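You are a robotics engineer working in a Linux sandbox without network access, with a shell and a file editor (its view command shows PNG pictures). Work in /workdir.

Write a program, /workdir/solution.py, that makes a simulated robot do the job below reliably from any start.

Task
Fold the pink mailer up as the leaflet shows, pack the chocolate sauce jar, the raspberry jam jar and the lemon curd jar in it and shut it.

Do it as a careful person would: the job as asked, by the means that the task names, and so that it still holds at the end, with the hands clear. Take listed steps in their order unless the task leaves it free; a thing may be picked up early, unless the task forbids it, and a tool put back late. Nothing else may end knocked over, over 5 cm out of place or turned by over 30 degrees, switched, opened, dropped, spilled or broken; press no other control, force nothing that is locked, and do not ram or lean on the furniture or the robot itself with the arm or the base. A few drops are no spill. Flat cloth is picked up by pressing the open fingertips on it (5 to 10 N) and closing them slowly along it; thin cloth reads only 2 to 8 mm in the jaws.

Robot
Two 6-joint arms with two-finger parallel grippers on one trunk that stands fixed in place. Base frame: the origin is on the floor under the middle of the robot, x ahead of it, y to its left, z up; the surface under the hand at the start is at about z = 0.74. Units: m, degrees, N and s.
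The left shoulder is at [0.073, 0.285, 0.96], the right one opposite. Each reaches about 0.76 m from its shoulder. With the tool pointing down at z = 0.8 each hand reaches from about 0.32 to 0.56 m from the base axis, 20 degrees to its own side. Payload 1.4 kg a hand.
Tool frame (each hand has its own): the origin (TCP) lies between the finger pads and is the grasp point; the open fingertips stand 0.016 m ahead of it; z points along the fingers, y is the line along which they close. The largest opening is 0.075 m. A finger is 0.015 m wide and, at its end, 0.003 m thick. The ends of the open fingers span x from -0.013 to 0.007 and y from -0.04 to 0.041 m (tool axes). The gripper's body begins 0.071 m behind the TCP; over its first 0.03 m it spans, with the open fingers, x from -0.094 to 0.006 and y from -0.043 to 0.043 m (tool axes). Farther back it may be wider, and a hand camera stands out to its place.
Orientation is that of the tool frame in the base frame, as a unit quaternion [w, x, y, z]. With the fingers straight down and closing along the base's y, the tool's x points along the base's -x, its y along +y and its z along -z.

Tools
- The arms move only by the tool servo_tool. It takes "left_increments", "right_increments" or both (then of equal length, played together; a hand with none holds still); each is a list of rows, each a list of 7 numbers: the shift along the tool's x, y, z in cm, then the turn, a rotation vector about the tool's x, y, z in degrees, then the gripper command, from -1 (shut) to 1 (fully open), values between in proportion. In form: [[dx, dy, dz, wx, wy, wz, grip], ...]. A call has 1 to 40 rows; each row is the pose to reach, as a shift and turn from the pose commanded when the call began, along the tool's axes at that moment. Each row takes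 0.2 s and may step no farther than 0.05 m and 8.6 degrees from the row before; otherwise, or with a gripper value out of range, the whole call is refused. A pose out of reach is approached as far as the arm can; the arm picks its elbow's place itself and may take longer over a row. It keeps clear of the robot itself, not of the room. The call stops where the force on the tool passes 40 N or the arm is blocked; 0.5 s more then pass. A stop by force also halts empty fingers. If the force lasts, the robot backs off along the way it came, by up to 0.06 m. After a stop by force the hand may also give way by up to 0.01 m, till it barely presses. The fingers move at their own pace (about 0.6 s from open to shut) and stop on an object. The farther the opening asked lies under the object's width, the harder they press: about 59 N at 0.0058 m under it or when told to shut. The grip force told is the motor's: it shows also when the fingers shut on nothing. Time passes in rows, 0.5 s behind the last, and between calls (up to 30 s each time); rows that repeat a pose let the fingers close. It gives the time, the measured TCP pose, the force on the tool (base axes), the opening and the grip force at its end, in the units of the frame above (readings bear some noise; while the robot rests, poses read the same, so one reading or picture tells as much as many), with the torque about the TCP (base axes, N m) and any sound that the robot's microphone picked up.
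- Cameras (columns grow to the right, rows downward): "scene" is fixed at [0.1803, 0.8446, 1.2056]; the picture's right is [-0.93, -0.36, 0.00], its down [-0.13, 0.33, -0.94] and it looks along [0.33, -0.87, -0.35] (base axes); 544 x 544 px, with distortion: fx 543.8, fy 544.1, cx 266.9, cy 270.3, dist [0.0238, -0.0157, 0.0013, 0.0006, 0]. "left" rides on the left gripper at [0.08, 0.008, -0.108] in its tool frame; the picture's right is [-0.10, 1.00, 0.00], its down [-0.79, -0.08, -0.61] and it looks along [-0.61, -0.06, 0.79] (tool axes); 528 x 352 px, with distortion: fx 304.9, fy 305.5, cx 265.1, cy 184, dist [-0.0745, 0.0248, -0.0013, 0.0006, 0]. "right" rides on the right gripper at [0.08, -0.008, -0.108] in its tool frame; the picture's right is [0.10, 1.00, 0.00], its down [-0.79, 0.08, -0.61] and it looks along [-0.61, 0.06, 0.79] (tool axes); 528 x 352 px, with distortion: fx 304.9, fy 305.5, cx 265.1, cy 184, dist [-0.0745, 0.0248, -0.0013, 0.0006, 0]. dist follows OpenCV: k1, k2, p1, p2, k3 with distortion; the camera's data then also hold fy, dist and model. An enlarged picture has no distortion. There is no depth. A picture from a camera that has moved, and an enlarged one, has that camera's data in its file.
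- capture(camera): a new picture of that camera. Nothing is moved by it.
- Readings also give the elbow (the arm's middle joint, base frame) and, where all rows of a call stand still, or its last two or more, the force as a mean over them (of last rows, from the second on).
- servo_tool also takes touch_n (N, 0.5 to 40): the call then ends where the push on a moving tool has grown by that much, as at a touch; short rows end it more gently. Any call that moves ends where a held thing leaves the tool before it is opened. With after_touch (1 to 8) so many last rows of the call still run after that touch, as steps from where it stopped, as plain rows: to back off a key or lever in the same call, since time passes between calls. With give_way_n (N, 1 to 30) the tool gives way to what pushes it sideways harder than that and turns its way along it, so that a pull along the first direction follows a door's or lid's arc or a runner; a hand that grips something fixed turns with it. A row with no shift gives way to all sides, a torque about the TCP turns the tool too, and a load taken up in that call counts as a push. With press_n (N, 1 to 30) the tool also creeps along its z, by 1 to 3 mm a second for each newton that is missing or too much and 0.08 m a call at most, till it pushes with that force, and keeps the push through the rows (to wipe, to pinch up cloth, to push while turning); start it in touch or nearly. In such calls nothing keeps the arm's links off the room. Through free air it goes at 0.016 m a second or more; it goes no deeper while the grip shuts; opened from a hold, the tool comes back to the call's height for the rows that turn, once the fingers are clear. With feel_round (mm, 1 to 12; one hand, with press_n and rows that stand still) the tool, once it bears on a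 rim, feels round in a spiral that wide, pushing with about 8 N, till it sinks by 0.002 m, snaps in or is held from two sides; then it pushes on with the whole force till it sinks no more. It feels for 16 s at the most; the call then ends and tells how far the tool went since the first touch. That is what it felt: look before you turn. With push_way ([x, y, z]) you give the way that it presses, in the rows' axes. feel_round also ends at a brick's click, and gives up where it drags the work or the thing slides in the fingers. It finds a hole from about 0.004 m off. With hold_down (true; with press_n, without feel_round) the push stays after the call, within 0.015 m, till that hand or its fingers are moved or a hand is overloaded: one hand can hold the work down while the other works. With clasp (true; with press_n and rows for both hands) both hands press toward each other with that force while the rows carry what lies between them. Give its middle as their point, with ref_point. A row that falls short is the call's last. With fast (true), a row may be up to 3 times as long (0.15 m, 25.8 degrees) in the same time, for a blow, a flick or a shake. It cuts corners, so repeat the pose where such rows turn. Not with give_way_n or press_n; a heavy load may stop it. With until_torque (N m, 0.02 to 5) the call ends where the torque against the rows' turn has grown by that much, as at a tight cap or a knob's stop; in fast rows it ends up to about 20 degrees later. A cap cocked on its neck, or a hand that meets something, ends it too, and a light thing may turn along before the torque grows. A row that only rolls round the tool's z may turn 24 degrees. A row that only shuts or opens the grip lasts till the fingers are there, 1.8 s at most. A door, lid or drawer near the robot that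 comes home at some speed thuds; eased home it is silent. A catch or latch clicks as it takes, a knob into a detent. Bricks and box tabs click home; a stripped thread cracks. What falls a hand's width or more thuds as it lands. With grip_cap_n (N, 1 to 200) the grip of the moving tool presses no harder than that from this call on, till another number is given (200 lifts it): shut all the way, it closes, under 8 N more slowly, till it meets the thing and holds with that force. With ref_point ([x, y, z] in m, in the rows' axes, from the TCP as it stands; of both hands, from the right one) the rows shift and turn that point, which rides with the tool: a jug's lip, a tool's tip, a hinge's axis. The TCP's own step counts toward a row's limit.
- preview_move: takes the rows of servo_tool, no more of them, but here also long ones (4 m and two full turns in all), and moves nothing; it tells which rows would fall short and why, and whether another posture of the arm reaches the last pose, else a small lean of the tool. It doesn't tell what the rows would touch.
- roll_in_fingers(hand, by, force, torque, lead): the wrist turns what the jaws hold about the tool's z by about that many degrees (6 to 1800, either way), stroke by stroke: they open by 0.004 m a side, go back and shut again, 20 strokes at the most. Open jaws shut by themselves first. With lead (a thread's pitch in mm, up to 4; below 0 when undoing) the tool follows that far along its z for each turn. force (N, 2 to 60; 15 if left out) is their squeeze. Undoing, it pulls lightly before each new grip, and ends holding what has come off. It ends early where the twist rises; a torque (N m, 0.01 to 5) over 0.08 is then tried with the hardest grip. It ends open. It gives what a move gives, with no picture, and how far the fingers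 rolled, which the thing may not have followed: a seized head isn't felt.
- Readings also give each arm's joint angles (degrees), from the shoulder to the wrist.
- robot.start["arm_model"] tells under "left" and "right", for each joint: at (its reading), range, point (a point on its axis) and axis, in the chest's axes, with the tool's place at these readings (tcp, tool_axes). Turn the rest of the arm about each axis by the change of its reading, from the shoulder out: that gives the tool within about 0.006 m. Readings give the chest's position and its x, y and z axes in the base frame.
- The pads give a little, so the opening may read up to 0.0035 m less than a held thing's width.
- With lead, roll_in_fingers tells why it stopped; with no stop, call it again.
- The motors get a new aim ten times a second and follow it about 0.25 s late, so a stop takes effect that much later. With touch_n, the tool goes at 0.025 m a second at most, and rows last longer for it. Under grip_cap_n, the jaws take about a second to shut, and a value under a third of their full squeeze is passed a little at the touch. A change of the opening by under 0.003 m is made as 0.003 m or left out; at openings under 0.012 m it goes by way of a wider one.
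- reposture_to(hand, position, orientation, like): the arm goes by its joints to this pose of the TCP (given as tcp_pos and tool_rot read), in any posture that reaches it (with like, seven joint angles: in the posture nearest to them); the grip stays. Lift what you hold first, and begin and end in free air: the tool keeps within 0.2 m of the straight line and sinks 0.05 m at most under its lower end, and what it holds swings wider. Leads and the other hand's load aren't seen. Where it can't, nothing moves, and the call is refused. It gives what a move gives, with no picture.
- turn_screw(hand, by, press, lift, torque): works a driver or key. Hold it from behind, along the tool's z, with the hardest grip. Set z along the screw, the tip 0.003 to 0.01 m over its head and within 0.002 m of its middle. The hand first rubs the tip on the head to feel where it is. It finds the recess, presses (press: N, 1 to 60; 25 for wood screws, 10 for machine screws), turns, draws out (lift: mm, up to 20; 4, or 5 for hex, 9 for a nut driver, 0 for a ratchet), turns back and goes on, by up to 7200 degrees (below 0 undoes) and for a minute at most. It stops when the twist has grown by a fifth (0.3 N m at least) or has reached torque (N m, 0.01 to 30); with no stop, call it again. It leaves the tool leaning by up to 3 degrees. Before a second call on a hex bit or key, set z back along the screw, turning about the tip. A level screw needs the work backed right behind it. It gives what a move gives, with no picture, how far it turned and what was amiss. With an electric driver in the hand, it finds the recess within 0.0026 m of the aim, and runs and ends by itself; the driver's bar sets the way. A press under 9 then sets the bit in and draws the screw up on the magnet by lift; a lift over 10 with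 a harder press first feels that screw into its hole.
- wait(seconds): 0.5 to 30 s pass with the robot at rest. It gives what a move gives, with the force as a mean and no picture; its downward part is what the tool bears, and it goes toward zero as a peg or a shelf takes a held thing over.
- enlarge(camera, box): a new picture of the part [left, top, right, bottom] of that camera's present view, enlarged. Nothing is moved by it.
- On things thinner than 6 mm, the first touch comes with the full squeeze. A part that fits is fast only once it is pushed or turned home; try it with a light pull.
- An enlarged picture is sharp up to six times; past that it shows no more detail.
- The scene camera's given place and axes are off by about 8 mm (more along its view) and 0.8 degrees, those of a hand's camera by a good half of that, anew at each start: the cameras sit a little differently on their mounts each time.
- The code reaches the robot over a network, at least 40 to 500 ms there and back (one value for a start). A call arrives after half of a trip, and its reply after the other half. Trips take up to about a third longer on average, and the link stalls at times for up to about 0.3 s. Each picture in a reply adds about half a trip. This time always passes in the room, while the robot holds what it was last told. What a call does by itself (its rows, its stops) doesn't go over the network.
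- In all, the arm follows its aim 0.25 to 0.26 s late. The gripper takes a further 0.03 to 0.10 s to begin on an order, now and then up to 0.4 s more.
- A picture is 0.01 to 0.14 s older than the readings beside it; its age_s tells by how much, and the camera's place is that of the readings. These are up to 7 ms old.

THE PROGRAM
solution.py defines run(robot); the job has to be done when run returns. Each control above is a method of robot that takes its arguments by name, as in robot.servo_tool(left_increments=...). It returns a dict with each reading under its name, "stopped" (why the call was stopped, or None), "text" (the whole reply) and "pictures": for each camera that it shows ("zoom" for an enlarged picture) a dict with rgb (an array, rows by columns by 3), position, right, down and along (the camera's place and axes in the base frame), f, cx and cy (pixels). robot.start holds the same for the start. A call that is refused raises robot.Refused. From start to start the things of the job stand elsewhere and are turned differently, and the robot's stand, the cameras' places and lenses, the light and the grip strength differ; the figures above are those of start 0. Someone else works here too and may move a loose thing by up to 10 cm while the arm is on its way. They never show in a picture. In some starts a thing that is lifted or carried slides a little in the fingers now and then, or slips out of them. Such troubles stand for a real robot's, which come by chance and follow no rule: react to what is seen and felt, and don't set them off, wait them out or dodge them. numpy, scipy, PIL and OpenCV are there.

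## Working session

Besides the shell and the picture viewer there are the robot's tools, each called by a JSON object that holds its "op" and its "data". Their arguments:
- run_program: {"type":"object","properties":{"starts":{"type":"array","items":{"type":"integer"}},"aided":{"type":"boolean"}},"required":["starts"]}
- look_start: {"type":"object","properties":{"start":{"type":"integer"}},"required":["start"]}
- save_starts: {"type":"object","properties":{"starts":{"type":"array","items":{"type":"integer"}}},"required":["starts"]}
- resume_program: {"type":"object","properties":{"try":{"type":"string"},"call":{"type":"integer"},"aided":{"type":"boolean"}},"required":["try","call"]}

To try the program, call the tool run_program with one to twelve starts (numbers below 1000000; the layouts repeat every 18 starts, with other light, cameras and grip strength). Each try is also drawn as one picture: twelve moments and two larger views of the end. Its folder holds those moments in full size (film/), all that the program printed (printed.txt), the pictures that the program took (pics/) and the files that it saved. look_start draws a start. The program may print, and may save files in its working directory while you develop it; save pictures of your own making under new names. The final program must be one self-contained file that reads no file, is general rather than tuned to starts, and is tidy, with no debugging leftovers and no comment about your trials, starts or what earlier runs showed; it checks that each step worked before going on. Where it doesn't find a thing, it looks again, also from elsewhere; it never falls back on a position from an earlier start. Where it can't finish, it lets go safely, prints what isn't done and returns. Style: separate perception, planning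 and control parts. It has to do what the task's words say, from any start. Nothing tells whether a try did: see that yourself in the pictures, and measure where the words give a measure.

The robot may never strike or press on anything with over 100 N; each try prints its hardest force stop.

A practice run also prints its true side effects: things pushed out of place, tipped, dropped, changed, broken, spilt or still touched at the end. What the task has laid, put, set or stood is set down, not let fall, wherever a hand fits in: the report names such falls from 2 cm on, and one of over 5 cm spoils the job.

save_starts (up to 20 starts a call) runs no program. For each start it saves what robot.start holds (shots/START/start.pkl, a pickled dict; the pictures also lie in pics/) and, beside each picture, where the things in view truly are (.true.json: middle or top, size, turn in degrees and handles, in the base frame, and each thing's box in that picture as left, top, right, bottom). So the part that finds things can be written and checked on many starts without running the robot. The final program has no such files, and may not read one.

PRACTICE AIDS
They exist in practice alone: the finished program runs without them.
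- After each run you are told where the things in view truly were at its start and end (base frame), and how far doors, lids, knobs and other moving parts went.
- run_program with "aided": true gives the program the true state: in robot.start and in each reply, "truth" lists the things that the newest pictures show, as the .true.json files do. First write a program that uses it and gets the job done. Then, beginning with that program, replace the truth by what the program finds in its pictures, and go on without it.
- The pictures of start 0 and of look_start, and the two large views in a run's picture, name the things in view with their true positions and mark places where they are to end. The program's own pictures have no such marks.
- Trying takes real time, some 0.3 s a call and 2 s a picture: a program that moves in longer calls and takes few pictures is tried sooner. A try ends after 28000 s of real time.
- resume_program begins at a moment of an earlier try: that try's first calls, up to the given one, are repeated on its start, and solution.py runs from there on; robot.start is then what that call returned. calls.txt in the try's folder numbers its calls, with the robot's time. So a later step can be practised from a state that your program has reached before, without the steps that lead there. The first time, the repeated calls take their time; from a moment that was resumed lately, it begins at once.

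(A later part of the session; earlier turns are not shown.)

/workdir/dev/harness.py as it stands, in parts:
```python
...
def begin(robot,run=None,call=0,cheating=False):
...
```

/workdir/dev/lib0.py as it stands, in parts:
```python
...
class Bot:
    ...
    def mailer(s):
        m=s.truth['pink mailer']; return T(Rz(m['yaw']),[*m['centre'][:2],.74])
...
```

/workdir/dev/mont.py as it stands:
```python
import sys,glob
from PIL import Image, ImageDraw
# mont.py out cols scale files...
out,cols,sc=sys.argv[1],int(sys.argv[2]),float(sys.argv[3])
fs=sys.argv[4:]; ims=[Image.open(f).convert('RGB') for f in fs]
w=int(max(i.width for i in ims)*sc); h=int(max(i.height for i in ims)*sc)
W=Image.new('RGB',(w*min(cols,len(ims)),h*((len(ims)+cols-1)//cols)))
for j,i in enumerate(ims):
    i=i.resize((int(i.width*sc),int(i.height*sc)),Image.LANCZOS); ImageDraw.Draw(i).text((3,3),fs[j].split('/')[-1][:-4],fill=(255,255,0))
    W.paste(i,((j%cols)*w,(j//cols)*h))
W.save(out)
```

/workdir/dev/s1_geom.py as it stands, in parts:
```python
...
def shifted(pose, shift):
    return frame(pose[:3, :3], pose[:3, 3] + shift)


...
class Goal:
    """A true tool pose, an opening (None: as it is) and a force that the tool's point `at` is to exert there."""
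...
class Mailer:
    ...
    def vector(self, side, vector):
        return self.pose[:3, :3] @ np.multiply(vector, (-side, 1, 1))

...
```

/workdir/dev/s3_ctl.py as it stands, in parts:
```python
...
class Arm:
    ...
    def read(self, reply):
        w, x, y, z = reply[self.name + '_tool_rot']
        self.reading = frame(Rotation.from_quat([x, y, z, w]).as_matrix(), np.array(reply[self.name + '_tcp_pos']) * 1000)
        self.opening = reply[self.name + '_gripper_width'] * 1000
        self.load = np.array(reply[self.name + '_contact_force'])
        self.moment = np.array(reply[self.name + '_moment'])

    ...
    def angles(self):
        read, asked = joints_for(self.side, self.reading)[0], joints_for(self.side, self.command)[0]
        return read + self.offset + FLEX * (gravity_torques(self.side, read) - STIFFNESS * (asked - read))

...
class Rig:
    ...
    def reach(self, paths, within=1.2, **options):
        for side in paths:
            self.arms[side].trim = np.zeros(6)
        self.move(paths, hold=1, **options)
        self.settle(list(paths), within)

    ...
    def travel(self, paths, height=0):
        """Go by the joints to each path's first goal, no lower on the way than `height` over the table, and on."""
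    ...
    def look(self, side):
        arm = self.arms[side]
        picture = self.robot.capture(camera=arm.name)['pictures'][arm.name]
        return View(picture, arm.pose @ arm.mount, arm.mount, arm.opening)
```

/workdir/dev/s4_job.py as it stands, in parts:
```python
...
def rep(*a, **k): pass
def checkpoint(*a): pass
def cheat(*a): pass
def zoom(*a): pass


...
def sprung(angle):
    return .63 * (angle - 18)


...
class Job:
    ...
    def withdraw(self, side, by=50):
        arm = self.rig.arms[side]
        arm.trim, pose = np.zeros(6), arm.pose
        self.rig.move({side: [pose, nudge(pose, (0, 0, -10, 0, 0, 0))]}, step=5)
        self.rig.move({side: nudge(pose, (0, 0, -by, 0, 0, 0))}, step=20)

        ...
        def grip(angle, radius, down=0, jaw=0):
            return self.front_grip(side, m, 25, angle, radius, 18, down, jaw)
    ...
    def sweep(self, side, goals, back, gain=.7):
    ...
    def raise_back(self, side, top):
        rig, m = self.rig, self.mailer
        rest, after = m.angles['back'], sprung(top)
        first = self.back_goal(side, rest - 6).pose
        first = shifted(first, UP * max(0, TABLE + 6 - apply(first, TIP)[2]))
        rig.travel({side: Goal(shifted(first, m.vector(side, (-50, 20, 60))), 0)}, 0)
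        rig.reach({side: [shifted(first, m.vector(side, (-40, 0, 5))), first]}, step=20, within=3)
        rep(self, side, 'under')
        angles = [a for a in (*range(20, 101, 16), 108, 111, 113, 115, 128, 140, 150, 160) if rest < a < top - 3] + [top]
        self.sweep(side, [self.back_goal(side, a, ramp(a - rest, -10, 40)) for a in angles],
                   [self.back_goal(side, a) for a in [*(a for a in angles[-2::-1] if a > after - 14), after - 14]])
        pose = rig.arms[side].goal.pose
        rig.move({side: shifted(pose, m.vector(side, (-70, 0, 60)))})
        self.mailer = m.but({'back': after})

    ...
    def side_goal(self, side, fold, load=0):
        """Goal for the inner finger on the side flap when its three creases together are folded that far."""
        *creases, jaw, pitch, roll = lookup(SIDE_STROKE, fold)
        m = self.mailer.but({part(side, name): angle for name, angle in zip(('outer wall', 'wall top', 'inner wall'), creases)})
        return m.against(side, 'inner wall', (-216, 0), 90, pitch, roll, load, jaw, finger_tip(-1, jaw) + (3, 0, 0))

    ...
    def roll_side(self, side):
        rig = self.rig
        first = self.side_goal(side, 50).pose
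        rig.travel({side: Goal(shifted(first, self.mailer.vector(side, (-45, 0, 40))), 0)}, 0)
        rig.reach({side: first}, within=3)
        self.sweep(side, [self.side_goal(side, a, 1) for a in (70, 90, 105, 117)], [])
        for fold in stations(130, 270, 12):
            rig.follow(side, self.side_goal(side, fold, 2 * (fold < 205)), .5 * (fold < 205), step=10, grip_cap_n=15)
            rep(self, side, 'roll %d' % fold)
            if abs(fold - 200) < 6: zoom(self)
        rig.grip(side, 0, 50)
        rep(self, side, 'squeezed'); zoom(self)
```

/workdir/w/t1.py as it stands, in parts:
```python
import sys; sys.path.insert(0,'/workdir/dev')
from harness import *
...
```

```bash
cd /workdir; cat dev/s2_see.py; cat dev/coll.py; cat dev/last.sh; cat runs/041_start9/log.txt
```

```text
from s1_geom import *

# ----------------------------------------------------------------------------------------------
# Perception
# ----------------------------------------------------------------------------------------------


def ramp(value, low, high):
    return np.clip((value - low) / (high - low), 0, 1)


def sample(image, pixels):
    grid = np.atleast_3d(pixels.astype(np.float32)) if pixels.ndim == 3 else pixels.astype(np.float32)[None]
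    values = cv2.remap(image, grid[..., 0], grid[..., 1], cv2.INTER_LINEAR, borderValue=0)
    return values if pixels.ndim == 3 else values[0]


def camera_pose(picture):
    axes = Rotation.from_matrix(np.c_[picture['right'], picture['down'], picture['along']]).as_matrix()
    return frame(axes, np.array(picture['position']) * 1000)


class View:
    """A hand camera's picture, prepared for finding things in it."""

    def __init__(self, picture, camera, mount, opening):
        self.rgb, self.camera = picture['rgb'], camera
        self.focal = np.array([picture['f'], picture.get('fy', picture['f'])])
        self.centre = np.array([picture['cx'], picture['cy']])
        self.distortion = np.array(picture.get('dist', np.zeros(5)), float)
        self.smooth = image = cv2.GaussianBlur(self.rgb.astype(np.float32), (0, 0), .8) + 4
        self.red, self.blue = np.log(image[..., 0] / image[..., 1]), np.log(image[..., 2] / image[..., 1])
        self.pink = (ramp(np.minimum(self.red + 1.5 * self.blue, 2 * self.red), .02, .14) * ramp(self.red, 1.15, .95)
                     * ramp(image[..., 0], 45, 70))
        self.slope = cv2.Sobel(image, cv2.CV_32F, 1, 0) / 8, cv2.Sobel(image, cv2.CV_32F, 0, 1) / 8
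        self.light = image.mean(2)
        self.clear = np.ones(self.pink.shape, np.float32)
        bar = [(x, y, z) for x in (6, -94) for y in (-62, 62) for z in (-62, -75)]
        for solid in [(FINGER + (0, opening / 2, 0)) * (1, which, 1) for which in (1, -1)] + [bar]:
            self.hide(apply(inverse(mount), solid))

    def hide(self, corners):
        """Leave out what a convex solid, given in the camera's frame, covers."""
        hull = cv2.convexHull(self.project(corners).astype(np.int32))
        cv2.fillConvexPoly(self.clear, hull, 0)
        cv2.polylines(self.clear, [hull], True, 0, 13)

    def project(self, points):
        x, y = np.moveaxis(points[..., :2] / np.maximum(points[..., 2:], 5), -1, 0)
        k1, k2, p1, p2, k3 = self.distortion
        r = np.minimum(x * x + y * y, 2)
        return np.stack([x * k + 2 * p1 * x * y + p2 * (r + 2 * x * x),
                         y * k + p1 * (r + 2 * y * y) + 2 * p2 * x * y], -1) * self.focal + self.centre

    def pixels(self, points):
        return self.project(apply(inverse(self.camera), points))

    def card_edges(self, pixels, normals, reach):
        """Along each normal: offsets, and how much each looks like an edge with pink card behind it."""
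        steps = np.arange(-reach - 3., reach + 4)
        at = pixels[:, None] + steps[None, :, None] * normals[:, None]
        gx, gy = (sample(slope, at) for slope in self.slope)
        nx, ny = normals[:, None, None, 0], normals[:, None, None, 1]
        across, along, pink = norm(gx * nx + gy * ny), norm(gx * ny - gy * nx), sample(self.pink, at)
        before, here, after = across[:, 2:-4], across[:, 3:-3], across[:, 4:-2]
        contrast = np.maximum(here - 1.5 * along[:, 3:-3], 0) / (sample(self.light, at)[:, 3:-3] + 25)
        weight = ((here >= before) * (here > after) * pink[:, :-6] * (1 - .4 * pink[:, 5:-1])
                  * contrast ** 2 / (contrast ** 2 + .04 ** 2) * sample(self.clear, at)[:, 3:-3])
        return steps[3:-3] + np.clip((after - before) / (4 * here - 2 * before - 2 * after + 1e-6), -.5, .5), weight


class Rim:
    """The part of the card's cut edges that a camera (posed in the mailer's frame) should see."""

    def __init__(self, view, camera, angles):
        frames, eye, to_camera = panel_frames(angles), camera[:3, 3], inverse(camera)
        facing = np.sign(((eye - frames[:, :3, 3]) * frames[:, :3, 2]).sum(1))
        flat = RIM_POINT + np.outer(facing[RIM_PANEL], UP * CARD / 2)
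        points = placed(frames, RIM_PANEL, flat)
        pixels = view.project(apply(to_camera, points))
        along, out = (view.project(apply(to_camera, placed(frames, RIM_PANEL, flat + d))) - pixels for d in (RIM_ALONG, RIM_OUT))
        length = norm(along) + 1e-9
        normals = along[:, ::-1] * (1, -1) / length[:, None]
        outward = (normals * out).sum(1)
        keep = (apply(to_camera, points)[:, 2] > 40) & (np.abs(outward) > .12) & (sample(view.clear, pixels) > .99)
        keep[keep] = in_sight(frames, eye, points[keep], RIM_PANEL[keep])
        self.view, self.panel, self.flat, self.pixels = view, RIM_PANEL[keep], flat[keep], pixels[keep]
        self.normals, self.length = (normals * np.sign(outward)[:, None])[keep], np.minimum(length, 1.5)[keep]

    def matches(self, sigma):
        """Offsets of nearby picture edges from each rim point, and their weights."""
        if not len(self.panel):
            return np.zeros((0, 1)), np.zeros((0, 1))
        offsets, weights = self.view.card_edges(self.pixels, self.normals, int(2.5 * sigma + 1))
        return offsets, weights * np.exp(-.5 * (offsets / sigma) ** 2)

    def support(self, sigma=1.5):
        return self.matches(sigma)[1].max(1)

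    def agreement(self, names=NAMES):
        """Share of the named panels' visible rim that lies on a picture edge."""
        weight = self.length * np.isin(self.panel, [NAMES.index(name) for name in names])
        return (weight * ramp(self.support(), .1, .3)).sum() / (weight.sum() + 5)

    def motion(self, camera, frames):
        moved = self.view.project(apply(inverse(camera), placed(frames, self.panel, self.flat)))
        return ((moved - self.pixels) * self.normals).sum(1)


def align(views, model, spread, sigmas=(7, 5, 3.5, 2.5, 1.7, 1.2, 1, 1)):
    """Fit x, of prior 0 +- spread, so that model(x) = (cameras, angles) lays the rim on the pictures' edges."""
    x, prior = np.zeros(len(spread)), np.diag(1 / np.square(spread, dtype=float))
    for sigma in sigmas:
        information, pull = prior.copy(), -prior @ x
        cameras, angles = model(x)
        varied = [(c, panel_frames(a)) for c, a in map(model, x + .05 * np.eye(len(x)))]
        for k, view in enumerate(views):
            rim = Rim(view, cameras[k], angles)
            offsets, weights = rim.matches(sigma)
            total = weights.sum(1)
            weight = rim.length * total / (total + .25) / (2 * sigma) ** 2
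            slope = np.array([rim.motion(c[k], frames) / .05 for c, frames in varied])
            information += (slope * weight) @ slope.T
            pull += slope @ (weight * (weights * offsets).sum(1) / (total + 1e-9))
        x += np.linalg.solve(information, pull)
    return x, information


def locate_camera(view, mailer):
    """Pose of a camera in the mailer's frame from one picture of it, when its reading is degrees off."""
    camera = inverse(mailer.pose) @ view.camera
    rim = Rim(view, camera, mailer.angles)
    if len(rim.panel) < 60:
        return None
    weights = view.card_edges(rim.pixels, rim.normals, 70)[1].astype(np.float32)
    weights = cv2.blur(cv2.dilate(weights, np.ones((1, 5))), (5, 1)) * rim.length[:, None]
    slope = np.array([rim.motion(nudge(camera, np.r_[0, 0, 0, e * .1]), panel_frames(mailer.angles)) / .1 for e in np.eye(3)])
    wide = np.arange(-9, 9.1, .5)
    turns = np.stack(np.meshgrid(wide, wide, np.arange(-7.5, 7.6, 1.5)), -1).reshape(-1, 3)
    columns = np.clip(np.round(turns @ slope).astype(int) + 70, 0, 140)
    camera = nudge(camera, np.r_[0, 0, 0, turns[weights[np.arange(len(weights)), columns].sum(1).argmax()]])
    x, information = align([view], lambda x: ([nudge(camera, x)], mailer.angles), [20, 20, 20, 5, 5, 5], (7, 7, 5, 5, 3.5, 2.5, 1.7, 1.2, 1, 1))
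    camera = nudge(camera, x)
    return (camera, information) if Rim(view, camera, mailer.angles).agreement() > .7 else None


def search_mailer(views, angles, centre, span):
    """Coarse search for the place (x, y, yaw) at which the card's shape covers the pink in the pictures."""
    frames = panel_frames(angles)
    inside = placed(frames, FACE_PANEL[::3], FACE_POINT[::3])
    halo = RIM_POINT[::6] + 14 * RIM_OUT[::6]
    free = panel_at(halo[:, :2]) < 0
    halo = placed(frames, RIM_PANEL[::6][free], halo[free])
    halo = halo[halo[:, 2] < 8]
    points, signs = np.r_[inside, halo], np.r_[np.ones(len(inside)), -np.ones(len(halo))]
    evidence = [cv2.blur(view.clear * (2 * view.pink - 1), (5, 5)) for view in views]
    best, span = np.array(centre, float), np.array(span, float)
    for step in (np.array([16, 16, 7.]), np.array([5, 5, 2.])):
        xs, ys, yaws = (c + np.arange(-(s // d), s // d + 1) * d for c, s, d in zip(best, span, step))
        shifts = np.stack(np.meshgrid(xs, ys, [0.]), -1).reshape(-1, 1, 3)
        found = []
        for yaw in yaws:
            world = apply(on_table(0, 0, yaw), points) + shifts
            score = sum(sample(e, view.pixels(world)) for e, view in zip(evidence, views)) @ signs
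            found.append((score.max(), *shifts[score.argmax(), 0, :2], yaw))
        best, span = np.array(max(found)[1:]), step * 1.3
    return best


def fit_mailer(views, mailer, loose=(), spread=(12, 12, 5)):
    """The mailer with its place, and the creases in `loose` (name -> degrees of doubt), fitted to the views."""
    loose = dict(loose)
    n = 3 + len(loose)

    def believed(x):
        return Mailer(mailer.place + x[:3], {**mailer.angles, **{name: mailer.angles[name] + d for name, d in zip(loose, x[3:n])}})

    def model(x):
        m = believed(x)
        return [inverse(m.pose) @ nudge(view.camera, x[n + 6 * k:]) for k, view in enumerate(views)], m.angles
    x, _ = align(views, model, [*spread, *loose.values(), *[1, 1, 1, .25, .25, .25] * len(views)])
    return believed(x), [Rim(view, camera, believed(x).angles) for view, camera in zip(views, model(x)[0])]


def scan_crease(views, mailer, names, candidates):
    """The angle, of the candidates, at which the named creases best explain the pictures."""
    def score(angle):
        angles = mailer.but(dict.fromkeys(names, angle)).angles
        rims = [Rim(view, inverse(mailer.pose) @ view.camera, angles) for view in views]
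        return sum(((rim.support(2.5) - .2) * rim.length).sum() for rim in rims)
    return max(candidates, key=score)


def fit_mount(views, mount):
    """How a camera sits off its nominal mount, from the silhouette of the open fingers; with its information."""
    image = cv2.GaussianBlur(np.mean([view.rgb[..., 0] for view in views], 0).astype(np.float32), (0, 0), .7)
    points, ways, hands = [], [], []
    for which in (1, -1):
        for line in FINGER_SILHOUETTE:
            for a, b in zip(np.array(line[:-1]) * (1, which, 1), np.array(line[1:]) * (1, which, 1)):
                for share in np.linspace(.2, .85, int(np.clip(norm(b - a) / 3, 3, 10))):
                    points.append(a + (b - a) * share), ways.append((b - a) / norm(b - a)), hands.append(which)
    points, ways = np.array(points), np.array(ways)

    def pixels(x, points=points):
        return views[0].project(apply(inverse(nudge(mount, x)), points))
    x, prior = np.zeros(6), np.diag(1 / np.square([3, 3, 5.5, .45, .45, .45]))
    along = pixels(x, points + ways) - pixels(x)
    normals = along[:, ::-1] * (-1, 1) * (np.array(hands) / norm(along))[:, None]

    def contrast(x):
        return np.clip(sample(image, pixels(x) + 3 * normals) - sample(image, pixels(x) - 3 * normals), -60, 60).sum()
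    x = max((np.array([a, b, c, 0, 0, 0.]) for a in range(-11, 12) for b in range(-11, 12) for c in (-10, 0, 10)), key=contrast)
    for reach in (7, 6, 5, 4, 3, 3, 2, 2):
        steps = np.arange(-reach, reach + .01, .25)
        at = pixels(x)[:, None] + steps[None, :, None] * normals[:, None]
        rise = np.maximum(sample(image, at + .5 * normals[:, None]) - sample(image, at - .5 * normals[:, None]), 0)
        offset = (rise ** 2 * steps).sum(1) / ((rise ** 2).sum(1) + 1e-6)
        weight = 2 * (rise.max(1) > 6) / (1 + (3 * offset / reach) ** 2)
        slope = np.array([((pixels(x + .01 * e) - pixels(x)) * normals).sum(1) / .01 for e in np.eye(6)])
        information = prior + (slope * weight) @ slope.T
        x = x + np.linalg.solve(information, slope @ (weight * offset) - prior @ x)
    return x, information


def whitener(information, floor):
    return np.linalg.cholesky(np.linalg.inv(np.linalg.inv(information) + np.diag(np.square(floor)))).T


def solve_calibration(sightings, mounts, mount_fits, mailer):
    """Joint offsets and camera mounts of both arms, and the place of the blank that they looked at.

    A sighting is (side, joint angles, camera pose in the mailer's frame, its information).
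    """
    weights = [whitener(s[3], [.7, .7, .7, .15, .15, .15]) for s in sightings]
    mount_weights = {side: whitener(fit[1], [.5, .5, .5, .05, .05, .05]) for side, fit in mount_fits.items()}

    def unpack(x):
        return x[:3], {LEFT: x[3:9], RIGHT: x[9:15]}, {LEFT: x[15:21], RIGHT: x[21:27]}

    def errors(x):
        shift, offsets, tilts = unpack(x)
        to_mailer = inverse(on_table(*(mailer.place + shift)))
        return [weight @ difference(camera, to_mailer @ nudge(arm_chain(side, angles + offsets[side])[0] @ mounts[side], tilts[side]))
                for (side, angles, camera, _), weight in zip(sightings, weights)]

    def residuals(x):
        tilts = unpack(x)[2]
        return np.concatenate([*errors(x), x[3:15] / 1.6, *(mount_weights[s] @ (tilts[s] - mount_fits[s][0]) for s in tilts)])
    x = least_squares(residuals, np.r_[np.zeros(15), mount_fits[LEFT][0], mount_fits[RIGHT][0]], max_nfev=6).x
    shift, offsets, tilts = unpack(x)
    return offsets, {side: nudge(mounts[side], tilts[side]) for side in tilts}, Mailer(mailer.place + shift), norm(np.array(errors(x)))
"""Development only: clearance of the hand from the card."""
from s1_geom import *
from scipy.spatial import ConvexHull, Delaunay
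from scipy.ndimage import distance_transform_edt
np.set_printoptions(precision=1, suppress=True, linewidth=170)
DT=np.array([distance_transform_edt(PANEL_MAP!=k)/2 for k in range(len(NAMES))])
def surf(pts,step):
    pts=np.array(pts,float); h=ConvexHull(pts); out=[]
    for a,b,c in pts[h.simplices]:
        n=int(max(norm(a-b),norm(b-c),norm(a-c))/step)+1
        out+=[a+(b-a)*i/n+(c-a)*j/n for i in range(n+1) for j in range(n+1-i)]
    out=np.array(out); return out[np.unique(np.round(out/step*1.3),axis=0,return_index=True)[1]]
def box(x,y,z): return [(a,b,c) for a in x for b in y for c in z]
F1=surf([(5,0,16),(5,2.4,16),(-4,0,16),(-4,2.4,16),(5,7,-11),(5,0,-11),(-15,0,4),(-15,3,4),(-29,0,-11),(-29,5,-11)],2)
F2=surf([(5,7,-11),(5,1,-11),(-29,1,-11),(-29,5,-11),(5,22.4,-48),(5,2.5,-48),(-45,1.5,-27),(-76,2.5,-48),(-76,18,-48)],4)
F3=surf([(5,22.4,-48),(5,2.5,-48),(-76,2.5,-48),(-76,18,-48),(5,22.4,-71),(5,2.5,-71),(-94,2.5,-57),(-94,20,-57),(-94,20,-71),(-94,2.5,-71)],4)
FING=np.r_[F1,F2,F3]
cyl=lambda x,r,zs:[(x+r*np.cos(a),r*np.sin(a),z) for a in np.arange(0,6.28,.52) for z in zs]
BODY=np.r_[surf(box((-94,6),(-43,43),(-71,-101)),5),surf(cyl(-44,32,(-101,-200)),6)]
CAM=np.r_[surf(box((72,102),(-22,22),(-100,-135)),5),surf(box((0,72),(-8,8),(-110,-125)),5)]
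def cloud(opening):
    f=FING+(0,opening/2,0); pts=np.r_[f,f*(1,-1,1),BODY,CAM]
    lab=np.r_[np.where(np.r_[FING,FING][:,2]>8,0,1),np.full(len(BODY),2),np.full(len(CAM),3)]
    return pts,lab
LAB=['tip','finger','body','cam']
def distances(m,pose,opening):
    pts,lab=cloud(opening); P=apply(inverse(m.pose)@pose,pts); fr=panel_frames(m.angles); D=[]
    for k in range(len(NAMES)):
        L=apply(inverse(fr[k]),P); c=np.round((L[:,:2]+MAP_ORIGIN)*2).astype(int); cc=np.clip(c,0,np.array(PANEL_MAP.shape[::-1])-1)
        D.append(np.hypot(DT[k][cc[:,1],cc[:,0]]+norm(c-cc)/2,np.maximum(np.abs(L[:,2])-1.5,0)))
    D.append(P[:,2]); return np.array(D),lab,pts
def clear(m,pose,opening,skip=()):
    """smallest clearance per hand part; skip: panels that the fingers may touch"""
    D,lab,pts=distances(m,pose,opening); out={}
    for j,l in enumerate(LAB):
        d=D[:,lab==j].min(1)
        if j<2:
            for n in skip: d[(NAMES+['table']).index(n)]=999
        out[l]=(round(float(d.min())),(NAMES+['table'])[d.argmin()])
    return out
def show(m,spec,opening=0,skip=(),side=LEFT,**k):
    g=m.hand(side,*spec,**k); c=clear(m,g,opening,skip); W=arm_chain(side,joints_for(side,g)[0])[1]
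    print(np.round(spec[0]).astype(int),spec[1:],'cf%d'%comfort(side,g),' '.join(f'{l}:{d}({n})' for l,(d,n) in c.items()),'W',W[5].round().astype(int))
def showg(m,goal,tag='',skip=(),side=LEFT):
    g=goal.pose; c=clear(m,g,goal.jaw or 0,skip); W=arm_chain(side,joints_for(side,g)[0])[1]
    print(tag,m.local(side,apply(g,goal.at)).round().astype(int),'cf%d'%comfort(side,g),' '.join(f'{l}:{d}({n})' for l,(d,n) in c.items()),'W',W[5].round().astype(int))
def guard(pose,opening=0):
    P=apply(pose,cloud(opening)[0][::7]); return np.maximum(P[:,0]-155,P[:,2]-855).min()
def room(pose,opening=0):
    """margin from the leaflet"""
    P=apply(pose,cloud(opening)[0][::7]); return np.maximum(580+.3*(P[:,2]-740)-P[:,0],80-P[:,1]).min()
def rate(side,poses):
    return round(min(comfort(side,p) for p in poses)),round(min(guard(p) for p in poses)),round(min(room(p) for p in poses))
def table(f,side,xs,ys,yaws):
    for yaw in yaws:
        for y in ys: print('yaw',yaw,'y',y,' | '.join('%d: %3d %3d %3d'%(x,*rate(side,f(Mailer((x,y,yaw))))) for x in xs))
def skeleton(side,pose):
    p=arm_chain(side,joints_for(side,pose)[0])[1]
    return {'upper':(p[1],p[2]),'fore':(p[2],p[3]),'link':(p[3],p[4]),'hand':(p[4],apply(pose,(-44,0,-75))),'cam':(apply(pose,(0,0,-117)),apply(pose,(95,0,-117))),'finger':(apply(pose,(-44,0,-75)),apply(pose,(0,0,10)))}
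RAD={'upper':40,'fore':35,'link':45,'hand':45,'cam':20,'finger':20}
def gap(pl,pr,n=2):
    A,B=skeleton(LEFT,pl),skeleton(RIGHT,pr); out=[]
    for a in A:
        for b in B:
            d=norm(np.linspace(*A[a],12)[:,None]-np.linspace(*B[b],12)[None]).min()
            out.append((round(d-RAD[a]-RAD[b]),a,b))
    return sorted(out)[:n]
#!/bin/bash
# last.sh [cols scale glob]
cd /workdir; d=$(ls -d runs/*/ | tail -1); cat $d/log.txt
fs=$(ls $d/pics/*.png 2>/dev/null | tail -n +4 | grep -E "${3:-.}")
[ -n "$fs" ] && python3 dev/mont.py w/a.png ${1:-4} ${2:-0.6} $fs
exit 0
#380 left l [-188    2   77] miss [1 1 2] w0/43 F [ 0 -1 -1] (362 -13 -92) low:39 lwt:18 lfe:84 lbe:70 front:89 back:68 lid:5 rbe:73 rfe:69
#386 under l [-66 144 150] miss [ 4 20 10] w0/43 F [-1 -2  0] (362 -13 -92) low:39 lwt:18 lfe:84 lbe:70 front:89 back:68 lid:5 rbe:73 rfe:69
#387 sweep l [-64  67 180] miss [ 2  8 10] w0/43 F [-1 -2  0] (362 -13 -92) low:39 lwt:18 lfe:82 lbe:70 front:89 back:84 lid:7 rbe:73 rfe:69
#389 sweep l [-64  28 185] miss [  2 -11   2] w0/44 F [-1  4  0] (352 -7 -90) low:39 lwt:18 lfe:74 lbe:68 front:91 back:91 lid:9 rbe:73 rfe:69 tuck:-7
#390 sprung l [-73 171  77] miss [10 60 10] w0/43 F [ 0 -1  0] (353 -7 -90) low:39 lwt:18 lfe:72 lbe:68 front:90 back:83 lid:6 rbe:73 rfe:69
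== CK 392 restored t=658.7 (353 -8 -91) low:39 lwt:18 lfe:72 lbe:68 front:90 back:82 lid:6 rbe:73 rfe:69
   believed [366.5 -12.6 -92. ] front:89 back:52 lid:5 lfe:89 lbe:86 low:82 lwt:34 liw:7 rfe:69 rbe:73
#396 sweep l [-152    5  102] miss [-3 -2  1] w0/43 F [ 0  1 -1] (354 -8 -91) low:10 lwt:18 lfe:72 lbe:68 front:90 back:81 lid:6 rbe:73 rfe:69
#398 sweep l [-105    2  110] miss [0 1 2] w13/0 F [-1  1 -1] (354 -8 -91) low:10 lwt:18 lfe:72 lbe:68 front:90 back:81 lid:6 rbe:73 rfe:69
#400 sweep l [-93   2 108] miss [1 1 0] w20/0 F [-1  0  0] (354 -9 -91) low:10 lwt:18 lfe:72 lbe:68 front:90 back:81 lid:6 rbe:73 rfe:69
#401 roll 130 l [-84  -2 101] miss [-4  5  1] w29/0 F [-1 -1  0] (354 -9 -91) low:10 lwt:18 lfe:72 lbe:68 front:90 back:81 lid:6 rbe:73 rfe:69
#402 roll 141 l [-85   0  94] miss [1 3 2] w38/0 F [0 0 0] (354 -9 -91) low:10 lwt:18 lfe:72 lbe:68 front:90 back:81 lid:6 rbe:73 rfe:69
#403 roll 153 l [-85   0  87] miss [3 3 2] w45/0 F [-1  0  0] (354 -9 -91) low:10 lwt:18 lfe:72 lbe:68 front:90 back:81 lid:6 rbe:73 rfe:69
#404 roll 165 l [-84   1  79] miss [4 2 2] w48/0 F [-1 -1  0] (354 -9 -91) low:10 lwt:18 lfe:72 lbe:68 front:90 back:81 lid:6 rbe:73 rfe:69
#405 roll 176 l [-83   1  71] miss [4 1 2] w51/0 F [-2  0  0] (354 -9 -91) low:10 lwt:18 lfe:72 lbe:68 front:90 back:81 lid:6 rbe:73 rfe:69
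#406 roll 188 l [-84   1  64] miss [4 2 2] w54/0 F [-1 -1  0] (354 -9 -91) low:10 lwt:18 lfe:72 lbe:68 front:90 back:81 lid:6 rbe:73 rfe:69
#407 roll 200 l [-84   1  56] miss [4 1 0] w51/0 F [0 0 1] (354 -9 -91) low:10 lwt:18 lfe:72 lbe:68 front:90 back:81 lid:6 rbe:73 rfe:69
#409 roll 211 l [-76  10  56] miss [-7 -8 -8] w48/0 F [1 0 1] (355 -9 -91) low:10 lwt:18 lfe:72 lbe:68 front:90 back:81 lid:6 rbe:73 rfe:69
#410 roll 223 l [-76   9  47] miss [-8 -7 -7] w42/0 F [0 0 1] (355 -9 -91) low:10 lwt:18 lfe:72 lbe:68 front:90 back:81 lid:6 rbe:73 rfe:69
#411 roll 235 l [-79  10  38] miss [-9 -8 -5] w36/0 F [0 0 0] (355 -9 -91) low:10 lwt:18 lfe:72 lbe:68 front:90 back:81 lid:6 rbe:73 rfe:69
#412 roll 246 l [-83  12  35] miss [-9 -9 -7] w27/0 F [ 0 -1  0] (355 -9 -91) low:10 lwt:18 lfe:72 lbe:68 front:90 back:81 lid:6 rbe:73 rfe:69
#413 roll 258 l [-89  10  30] miss [-7 -8 -6] w18/0 F [ 0  0 -1] (355 -9 -91) low:10 lwt:18 lfe:72 lbe:68 front:90 back:81 lid:6 rbe:73 rfe:69
#414 roll 270 l [-90  11  29] miss [-9 -8 -6] w9/0 F [-1 -2  0] (355 -9 -91) low:10 lwt:18 lfe:72 lbe:68 front:90 back:81 lid:6 rbe:73 rfe:69
#415 squeezed l [-92  11  29] miss [-8 -9 -5] w0/43 F [ 0  0 -1] (355 -9 -91) low:10 lwt:18 lfe:72 lbe:68 front:90 back:81 lid:6 rbe:73 rfe:69
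== CK 416 side rolled t=686.4 (355 -9 -91) low:10 lwt:18 lfe:72 lbe:68 front:90 back:81 lid:6 rbe:73 rfe:69
   believed [366.5 -12.6 -92. ] front:89 back:52 lid:5 lfe:89 lbe:86 low:82 lwt:34 liw:7 rfe:69 rbe:73
#417 open l [-91  11  29] miss [-8 -9 -5] w40/0 F [0 1 1] (355 -9 -91) low:10 lwt:18 lfe:72 lbe:65 front:90 back:81 lid:6 rbe:73 rfe:69
== CK 427 left side t=702.8 (355 -9 -91) low:19 lwt:18 lfe:72 lbe:65 front:81 back:81 lid:6 rbe:73 rfe:69
   believed [359.5  -8.6 -91. ] front:81 back:81 lid:6 lfe:72 lbe:65 low:19 lwt:18 rfe:69 rbe:73
```

View /workdir/start0/pics/000_scene.png

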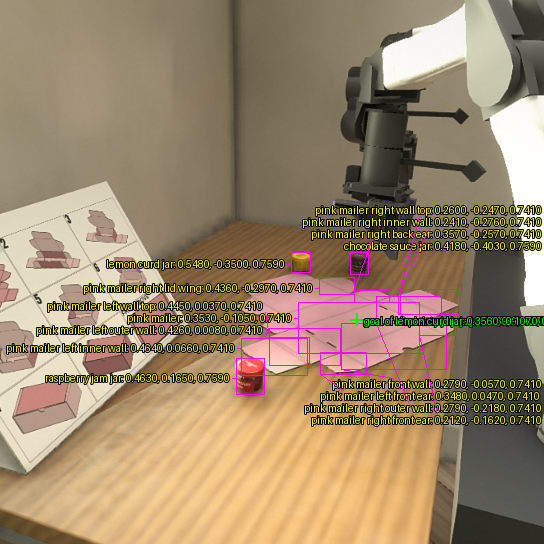

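```bash
cd /workdir; python3 - <<'E'
s=open('dev/s4_job.py').read()
s=s.replace("rest, after = m.angles['back'], sprung(top)","rest, after = m.angles['back'], max(sprung(top), min(m.angles['back'] + 10, 81))")
s=s.replace("""        first = self.side_goal(side, 50).pose
        rig.travel({side: Goal(shifted(first, self.mailer.vector(side, (-45, 0, 40))), 0)}, 0)
        rig.reach({side: first}, within=3)
        self.sweep(side, [self.side_goal(side, a, 1) for a in (70, 90, 105, 117)], [])
""","""        first = self.side_goal(side, 28).pose
        rig.travel({side: Goal(shifted(first, self.mailer.vector(side, (-55, 0, 70))), 0)}, 0)
        rig.reach({side: [shifted(first, self.mailer.vector(side, (-45, 0, 10))), first]}, within=3)
        rep(self, side, 'hooked')
        self.sweep(side, [self.side_goal(side, a, 1) for a in (50, 70, 90, 105, 117)], [])
""")
s=s.replace("if abs(fold - 200) < 6: zoom(self)","if abs(fold - 200) < 6 or abs(fold - 153) < 6: zoom(self); rig.look(side)")
open('dev/s4_job.py','w').write(s)
E
cat > solution.py <<'E'
import sys; sys.path.insert(0,'/workdir/dev')
from harness import *
@guarded
def run(robot):
    job=begin(robot,'041_start9',392,True); cheat(job); rig=job.rig
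    job.roll_side(LEFT); checkpoint(job,'side rolled')
    rig.grip(LEFT,40); rep(job,LEFT,'open'); job.withdraw(LEFT,80); rig.look(LEFT); zoom(job); checkpoint(job,'left side')
E
```

```text
(no output)
```

{"op": "resume_program", "data": {"try": "041_start9", "call": 392, "aided": true}}

```text
start 9: the program ran to its end; ended at 696 s after 35 calls; force stops 0; side effects: mailer front is still touched; picture: runs/042_start9/film.png
truly, at the start (base frame, m): pink mailer middle [0.32, 0.003, 0.741], turned -96.0 degrees; chocolate sauce jar middle [0.465, -0.246, 0.759], turned 82.0 degrees; pink mailer inside top [0.324, 0.003, 0.743], turned -96.0 degrees; raspberry jam jar middle [0.472, 0.331, 0.759], turned -133.0 degrees; lemon curd jar middle [0.571, -0.195, 0.759], turned -107.0 degrees; pink mailer left outer wall middle [0.333, 0.137, 0.741], turned to -0.0 degrees (shut 90.0, open 0.0); pink mailer left wall top middle [0.337, 0.172, 0.741], turned to 0.0 degrees (shut 90.0, open 0.0); pink mailer left front ear middle [0.246, 0.136, 0.741], turned to -0.0 degrees (shut 90.0, open 0.0); pink mailer left inner wall middle [0.341, 0.206, 0.741], turned to 0.0 degrees (shut 90.0, open 0.0); pink mailer left back ear middle [0.419, 0.119, 0.741], turned to 0.0 degrees (shut 90.0, open 0.0); pink mailer front wall middle [0.232, 0.012, 0.741], turned to 0.0 degrees (shut 90.0, open 0.0); pink mailer back wall middle [0.407, -0.006, 0.741], turned to -0.0 degrees (shut 90.0, open 0.0); pink mailer left lid wing middle [0.505, 0.1, 0.741], turned to 0.0 degrees (shut 90.0, open 0.0); pink mailer right inner wall middle [0.299, -0.2, 0.741], turned to 0.0 degrees (shut 90.0, open 0.0); pink mailer lid middle [0.493, -0.015, 0.741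], turned to -0.0 degrees (shut 90.0, open 0.0); pink mailer right wall top middle [0.302, -0.166, 0.741], turned to 0.0 degrees (shut 90.0, open 0.0)
truly, at the end (base frame, m): pink mailer middle [0.356, -0.015, 0.741], turned -92.0 degrees; pink mailer inside top [0.36, -0.015, 0.743], turned -92.0 degrees; raspberry jam jar middle [0.472, 0.331, 0.759], turned -133.0 degrees; lemon curd jar middle [0.555, -0.311, 0.759], turned -107.0 degrees; pink mailer right front ear middle [0.318, -0.122, 0.771], turned to 68.5 degrees (shut 90.0, open 0.0); pink mailer front wall middle [0.3, -0.012, 0.773], turned to 90.6 degrees (shut 90.0, open 0.0); pink mailer left front ear middle [0.326, 0.1, 0.771], turned to 58.4 degrees (shut 90.0, open 0.0); pink mailer right outer wall middle [0.35, -0.15, 0.742], turned to 0.5 degrees (shut 90.0, open 0.0); pink mailer right back ear middle [0.389, -0.124, 0.775], turned to 72.7 degrees (shut 90.0, open 0.0); pink mailer left back ear middle [0.399, 0.094, 0.775], turned to 64.6 degrees (shut 90.0, open 0.0); pink mailer left lid wing middle [0.43, 0.097, 0.859], turned to -0.0 degrees (shut 90.0, open 0.0); pink mailer left outer wall middle [0.362, 0.12, 0.744], turned to 4.1 degrees (shut 90.0, open 0.0); pink mailer right wall top middle [0.349, -0.184, 0.742], turned to -0.4 degrees (shut 90.0, open 0.0); pink mailer left wall top middle [0.363, 0.155, 0.747], turned to 20.4 degrees (shut 90.0, open 0.0); pink mailer back wall middle [0.417, -0.017, 0.773], turned to 81.3 degrees (shut 90.0, open 0.0); pink mailer left inner wall middle [0.365, 0.186, 0.761], turned to -1.0 degrees (shut 90.0, open 0.0)
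truly, parts that move: pink mailer left outer wall turns from 90 (shut) to 0 (open) degrees: -0 at the start, -0.1 to 81.7 on the way, 4.1 at the end; pink mailer left wall top turns from 90 (shut) to 0 (open) degrees: 0 at the start, 0 to 33.7 on the way, 20.4 at the end; pink mailer left front ear turns from 90 (shut) to 0 (open) degrees: -0 at the start, -0 to 88.8 on the way, 58.4 at the end; pink mailer left inner wall turns from 90 (shut) to 0 (open) degrees: 0 at the start, -1.2 to 8 on the way, -1 at the end; pink mailer left back ear turns from 90 (shut) to 0 (open) degrees: 0 at the start, 0 to 85.8 on the way, 64.6 at the end; pink mailer front wall turns from 90 (shut) to 0 (open) degrees: 0 at the start, 0 to 91.1 on the way, 90.6 at the end; pink mailer back wall turns from 90 (shut) to 0 (open) degrees: -0 at the start, -0 to 90.6 on the way, 81.3 at the end; pink mailer left lid wing turns from 90 (shut) to 0 (open) degrees: 0 at the start, 0 to 0 on the way, -0 at the end
```

```bash
cd /workdir; dev/last.sh 4 0.6
```

```text
#397 hooked l [-216   13   42] miss [  5 -10  -3] w0/43 F [-11   0   6] (356 -15 -93) lwt:30 lfe:72 liw:8 lbe:68 front:91 back:81 lid:6 rbe:73 rfe:69
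#398 sweep l [-167  -28   73] miss [-20  31   5] w0/43 F [ 0  1 -1] (356 -15 -93) low:6 lwt:20 lfe:72 lbe:68 front:91 back:81 lid:6 rbe:73 rfe:69
#400 sweep l [-119   -1  111] miss [-4  4  2] w4/0 F [-2 -3  0] (356 -15 -93) low:6 lwt:20 lfe:72 lbe:68 front:91 back:81 lid:6 rbe:73 rfe:69
#402 sweep l [-94   4 111] miss [ 1 -1 -3] w20/0 F [0 0 1] (356 -15 -93) low:6 lwt:20 lfe:72 lbe:68 front:91 back:81 lid:6 rbe:73 rfe:69
#403 sweep l [-94   3 108] miss [1 0 0] w20/0 F [-1 -1  1] (356 -15 -93) low:6 lwt:20 lfe:72 lbe:68 front:91 back:81 lid:6 rbe:73 rfe:69
#404 roll 130 l [-84  -1 101] miss [-3  4  1] w29/0 F [ 0 -1  1] (356 -15 -93) low:6 lwt:20 lfe:72 lbe:68 front:91 back:81 lid:6 rbe:73 rfe:69
#405 roll 141 l [-85  -1  94] miss [0 3 2] w38/0 F [-1 -2 -1] (356 -15 -93) low:6 lwt:20 lfe:72 lbe:68 front:91 back:81 lid:6 rbe:73 rfe:69
#406 roll 153 l [-85   0  86] miss [3 3 2] w45/0 F [-1  0  0] (356 -15 -93) low:6 lwt:20 lfe:72 lbe:68 front:91 back:81 lid:6 rbe:73 rfe:69
#409 roll 165 l [-83  -1  79] miss [3 3 3] w48/0 F [-2 -2  1] (356 -15 -93) low:7 lwt:20 lfe:72 lbe:68 front:91 back:81 lid:6 rbe:73 rfe:69
#410 roll 176 l [-82   1  71] miss [3 1 2] w51/0 F [0 0 0] (356 -15 -93) low:7 lwt:20 lfe:72 lbe:68 front:91 back:81 lid:6 rbe:73 rfe:69
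#411 roll 188 l [-83   1  64] miss [4 1 2] w54/0 F [-1  0 -1] (356 -15 -93) low:7 lwt:20 lfe:72 lbe:68 front:91 back:81 lid:6 rbe:73 rfe:69
#412 roll 200 l [-84   3  55] miss [ 3 -1  1] w51/0 F [-1 -1  0] (356 -15 -93) low:7 lwt:20 lfe:72 lbe:68 front:91 back:81 lid:6 rbe:73 rfe:69
#415 roll 211 l [-75  11  54] miss [-7 -8 -7] w48/0 F [-1  0  1] (356 -15 -93) low:7 lwt:20 lfe:72 lbe:68 front:91 back:81 lid:6 rbe:73 rfe:69
#416 roll 223 l [-77  10  46] miss [-7 -8 -7] w42/0 F [-1 -1  0] (356 -15 -93) low:7 lwt:20 lfe:72 lbe:68 front:91 back:81 lid:6 rbe:73 rfe:69
#417 roll 235 l [-80  10  39] miss [-7 -7 -6] w36/0 F [ 0 -1  0] (356 -15 -93) low:7 lwt:20 lfe:72 lbe:68 front:91 back:81 lid:6 rbe:73 rfe:69
#418 roll 246 l [-82  12  35] miss [-9 -9 -7] w27/0 F [0 0 1] (356 -15 -93) low:7 lwt:20 lfe:72 lbe:68 front:91 back:81 lid:6 rbe:73 rfe:69
#419 roll 258 l [-85  12  31] miss [-11  -9  -7] w18/0 F [1 2 0] (356 -15 -93) low:6 lwt:20 lfe:71 lbe:68 front:91 back:81 lid:6 rbe:73 rfe:69
#420 roll 270 l [-91  12  29] miss [-9 -9 -6] w8/0 F [ 0 -1  0] (356 -15 -93) low:7 lwt:20 lfe:71 lbe:68 front:91 back:81 lid:6 rbe:73 rfe:69
#421 squeezed l [-92  12  28] miss [ -8 -10  -5] w1/0 F [0 1 1] (356 -15 -93) low:7 lwt:20 lfe:71 lbe:68 front:91 back:81 lid:6 rbe:73 rfe:69
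== CK 422 side rolled t=691.5 (356 -15 -93) low:7 lwt:20 lfe:71 lbe:68 front:91 back:81 lid:6 rbe:73 rfe:69
   believed [357.5  -7.6 -91. ] front:90 back:82 lid:6 lfe:72 lbe:68 low:39 lwt:18 rfe:69 rbe:73
#423 open l [-90  13  30] miss [ -9 -11  -7] w40/0 F [0 0 0] (356 -15 -92) low:4 lwt:20 lfe:59 lbe:65 front:91 back:81 lid:6 rbe:73 rfe:69
== CK 427 left side t=695.6 (356 -15 -92) low:4 lwt:20 lfe:58 lbe:65 front:91 back:81 lid:6 rbe:73 rfe:68
   believed [357.5  -7.6 -91. ] front:90 back:82 lid:6 lfe:72 lbe:68 low:39 lwt:18 rfe:69 rbe:73
```

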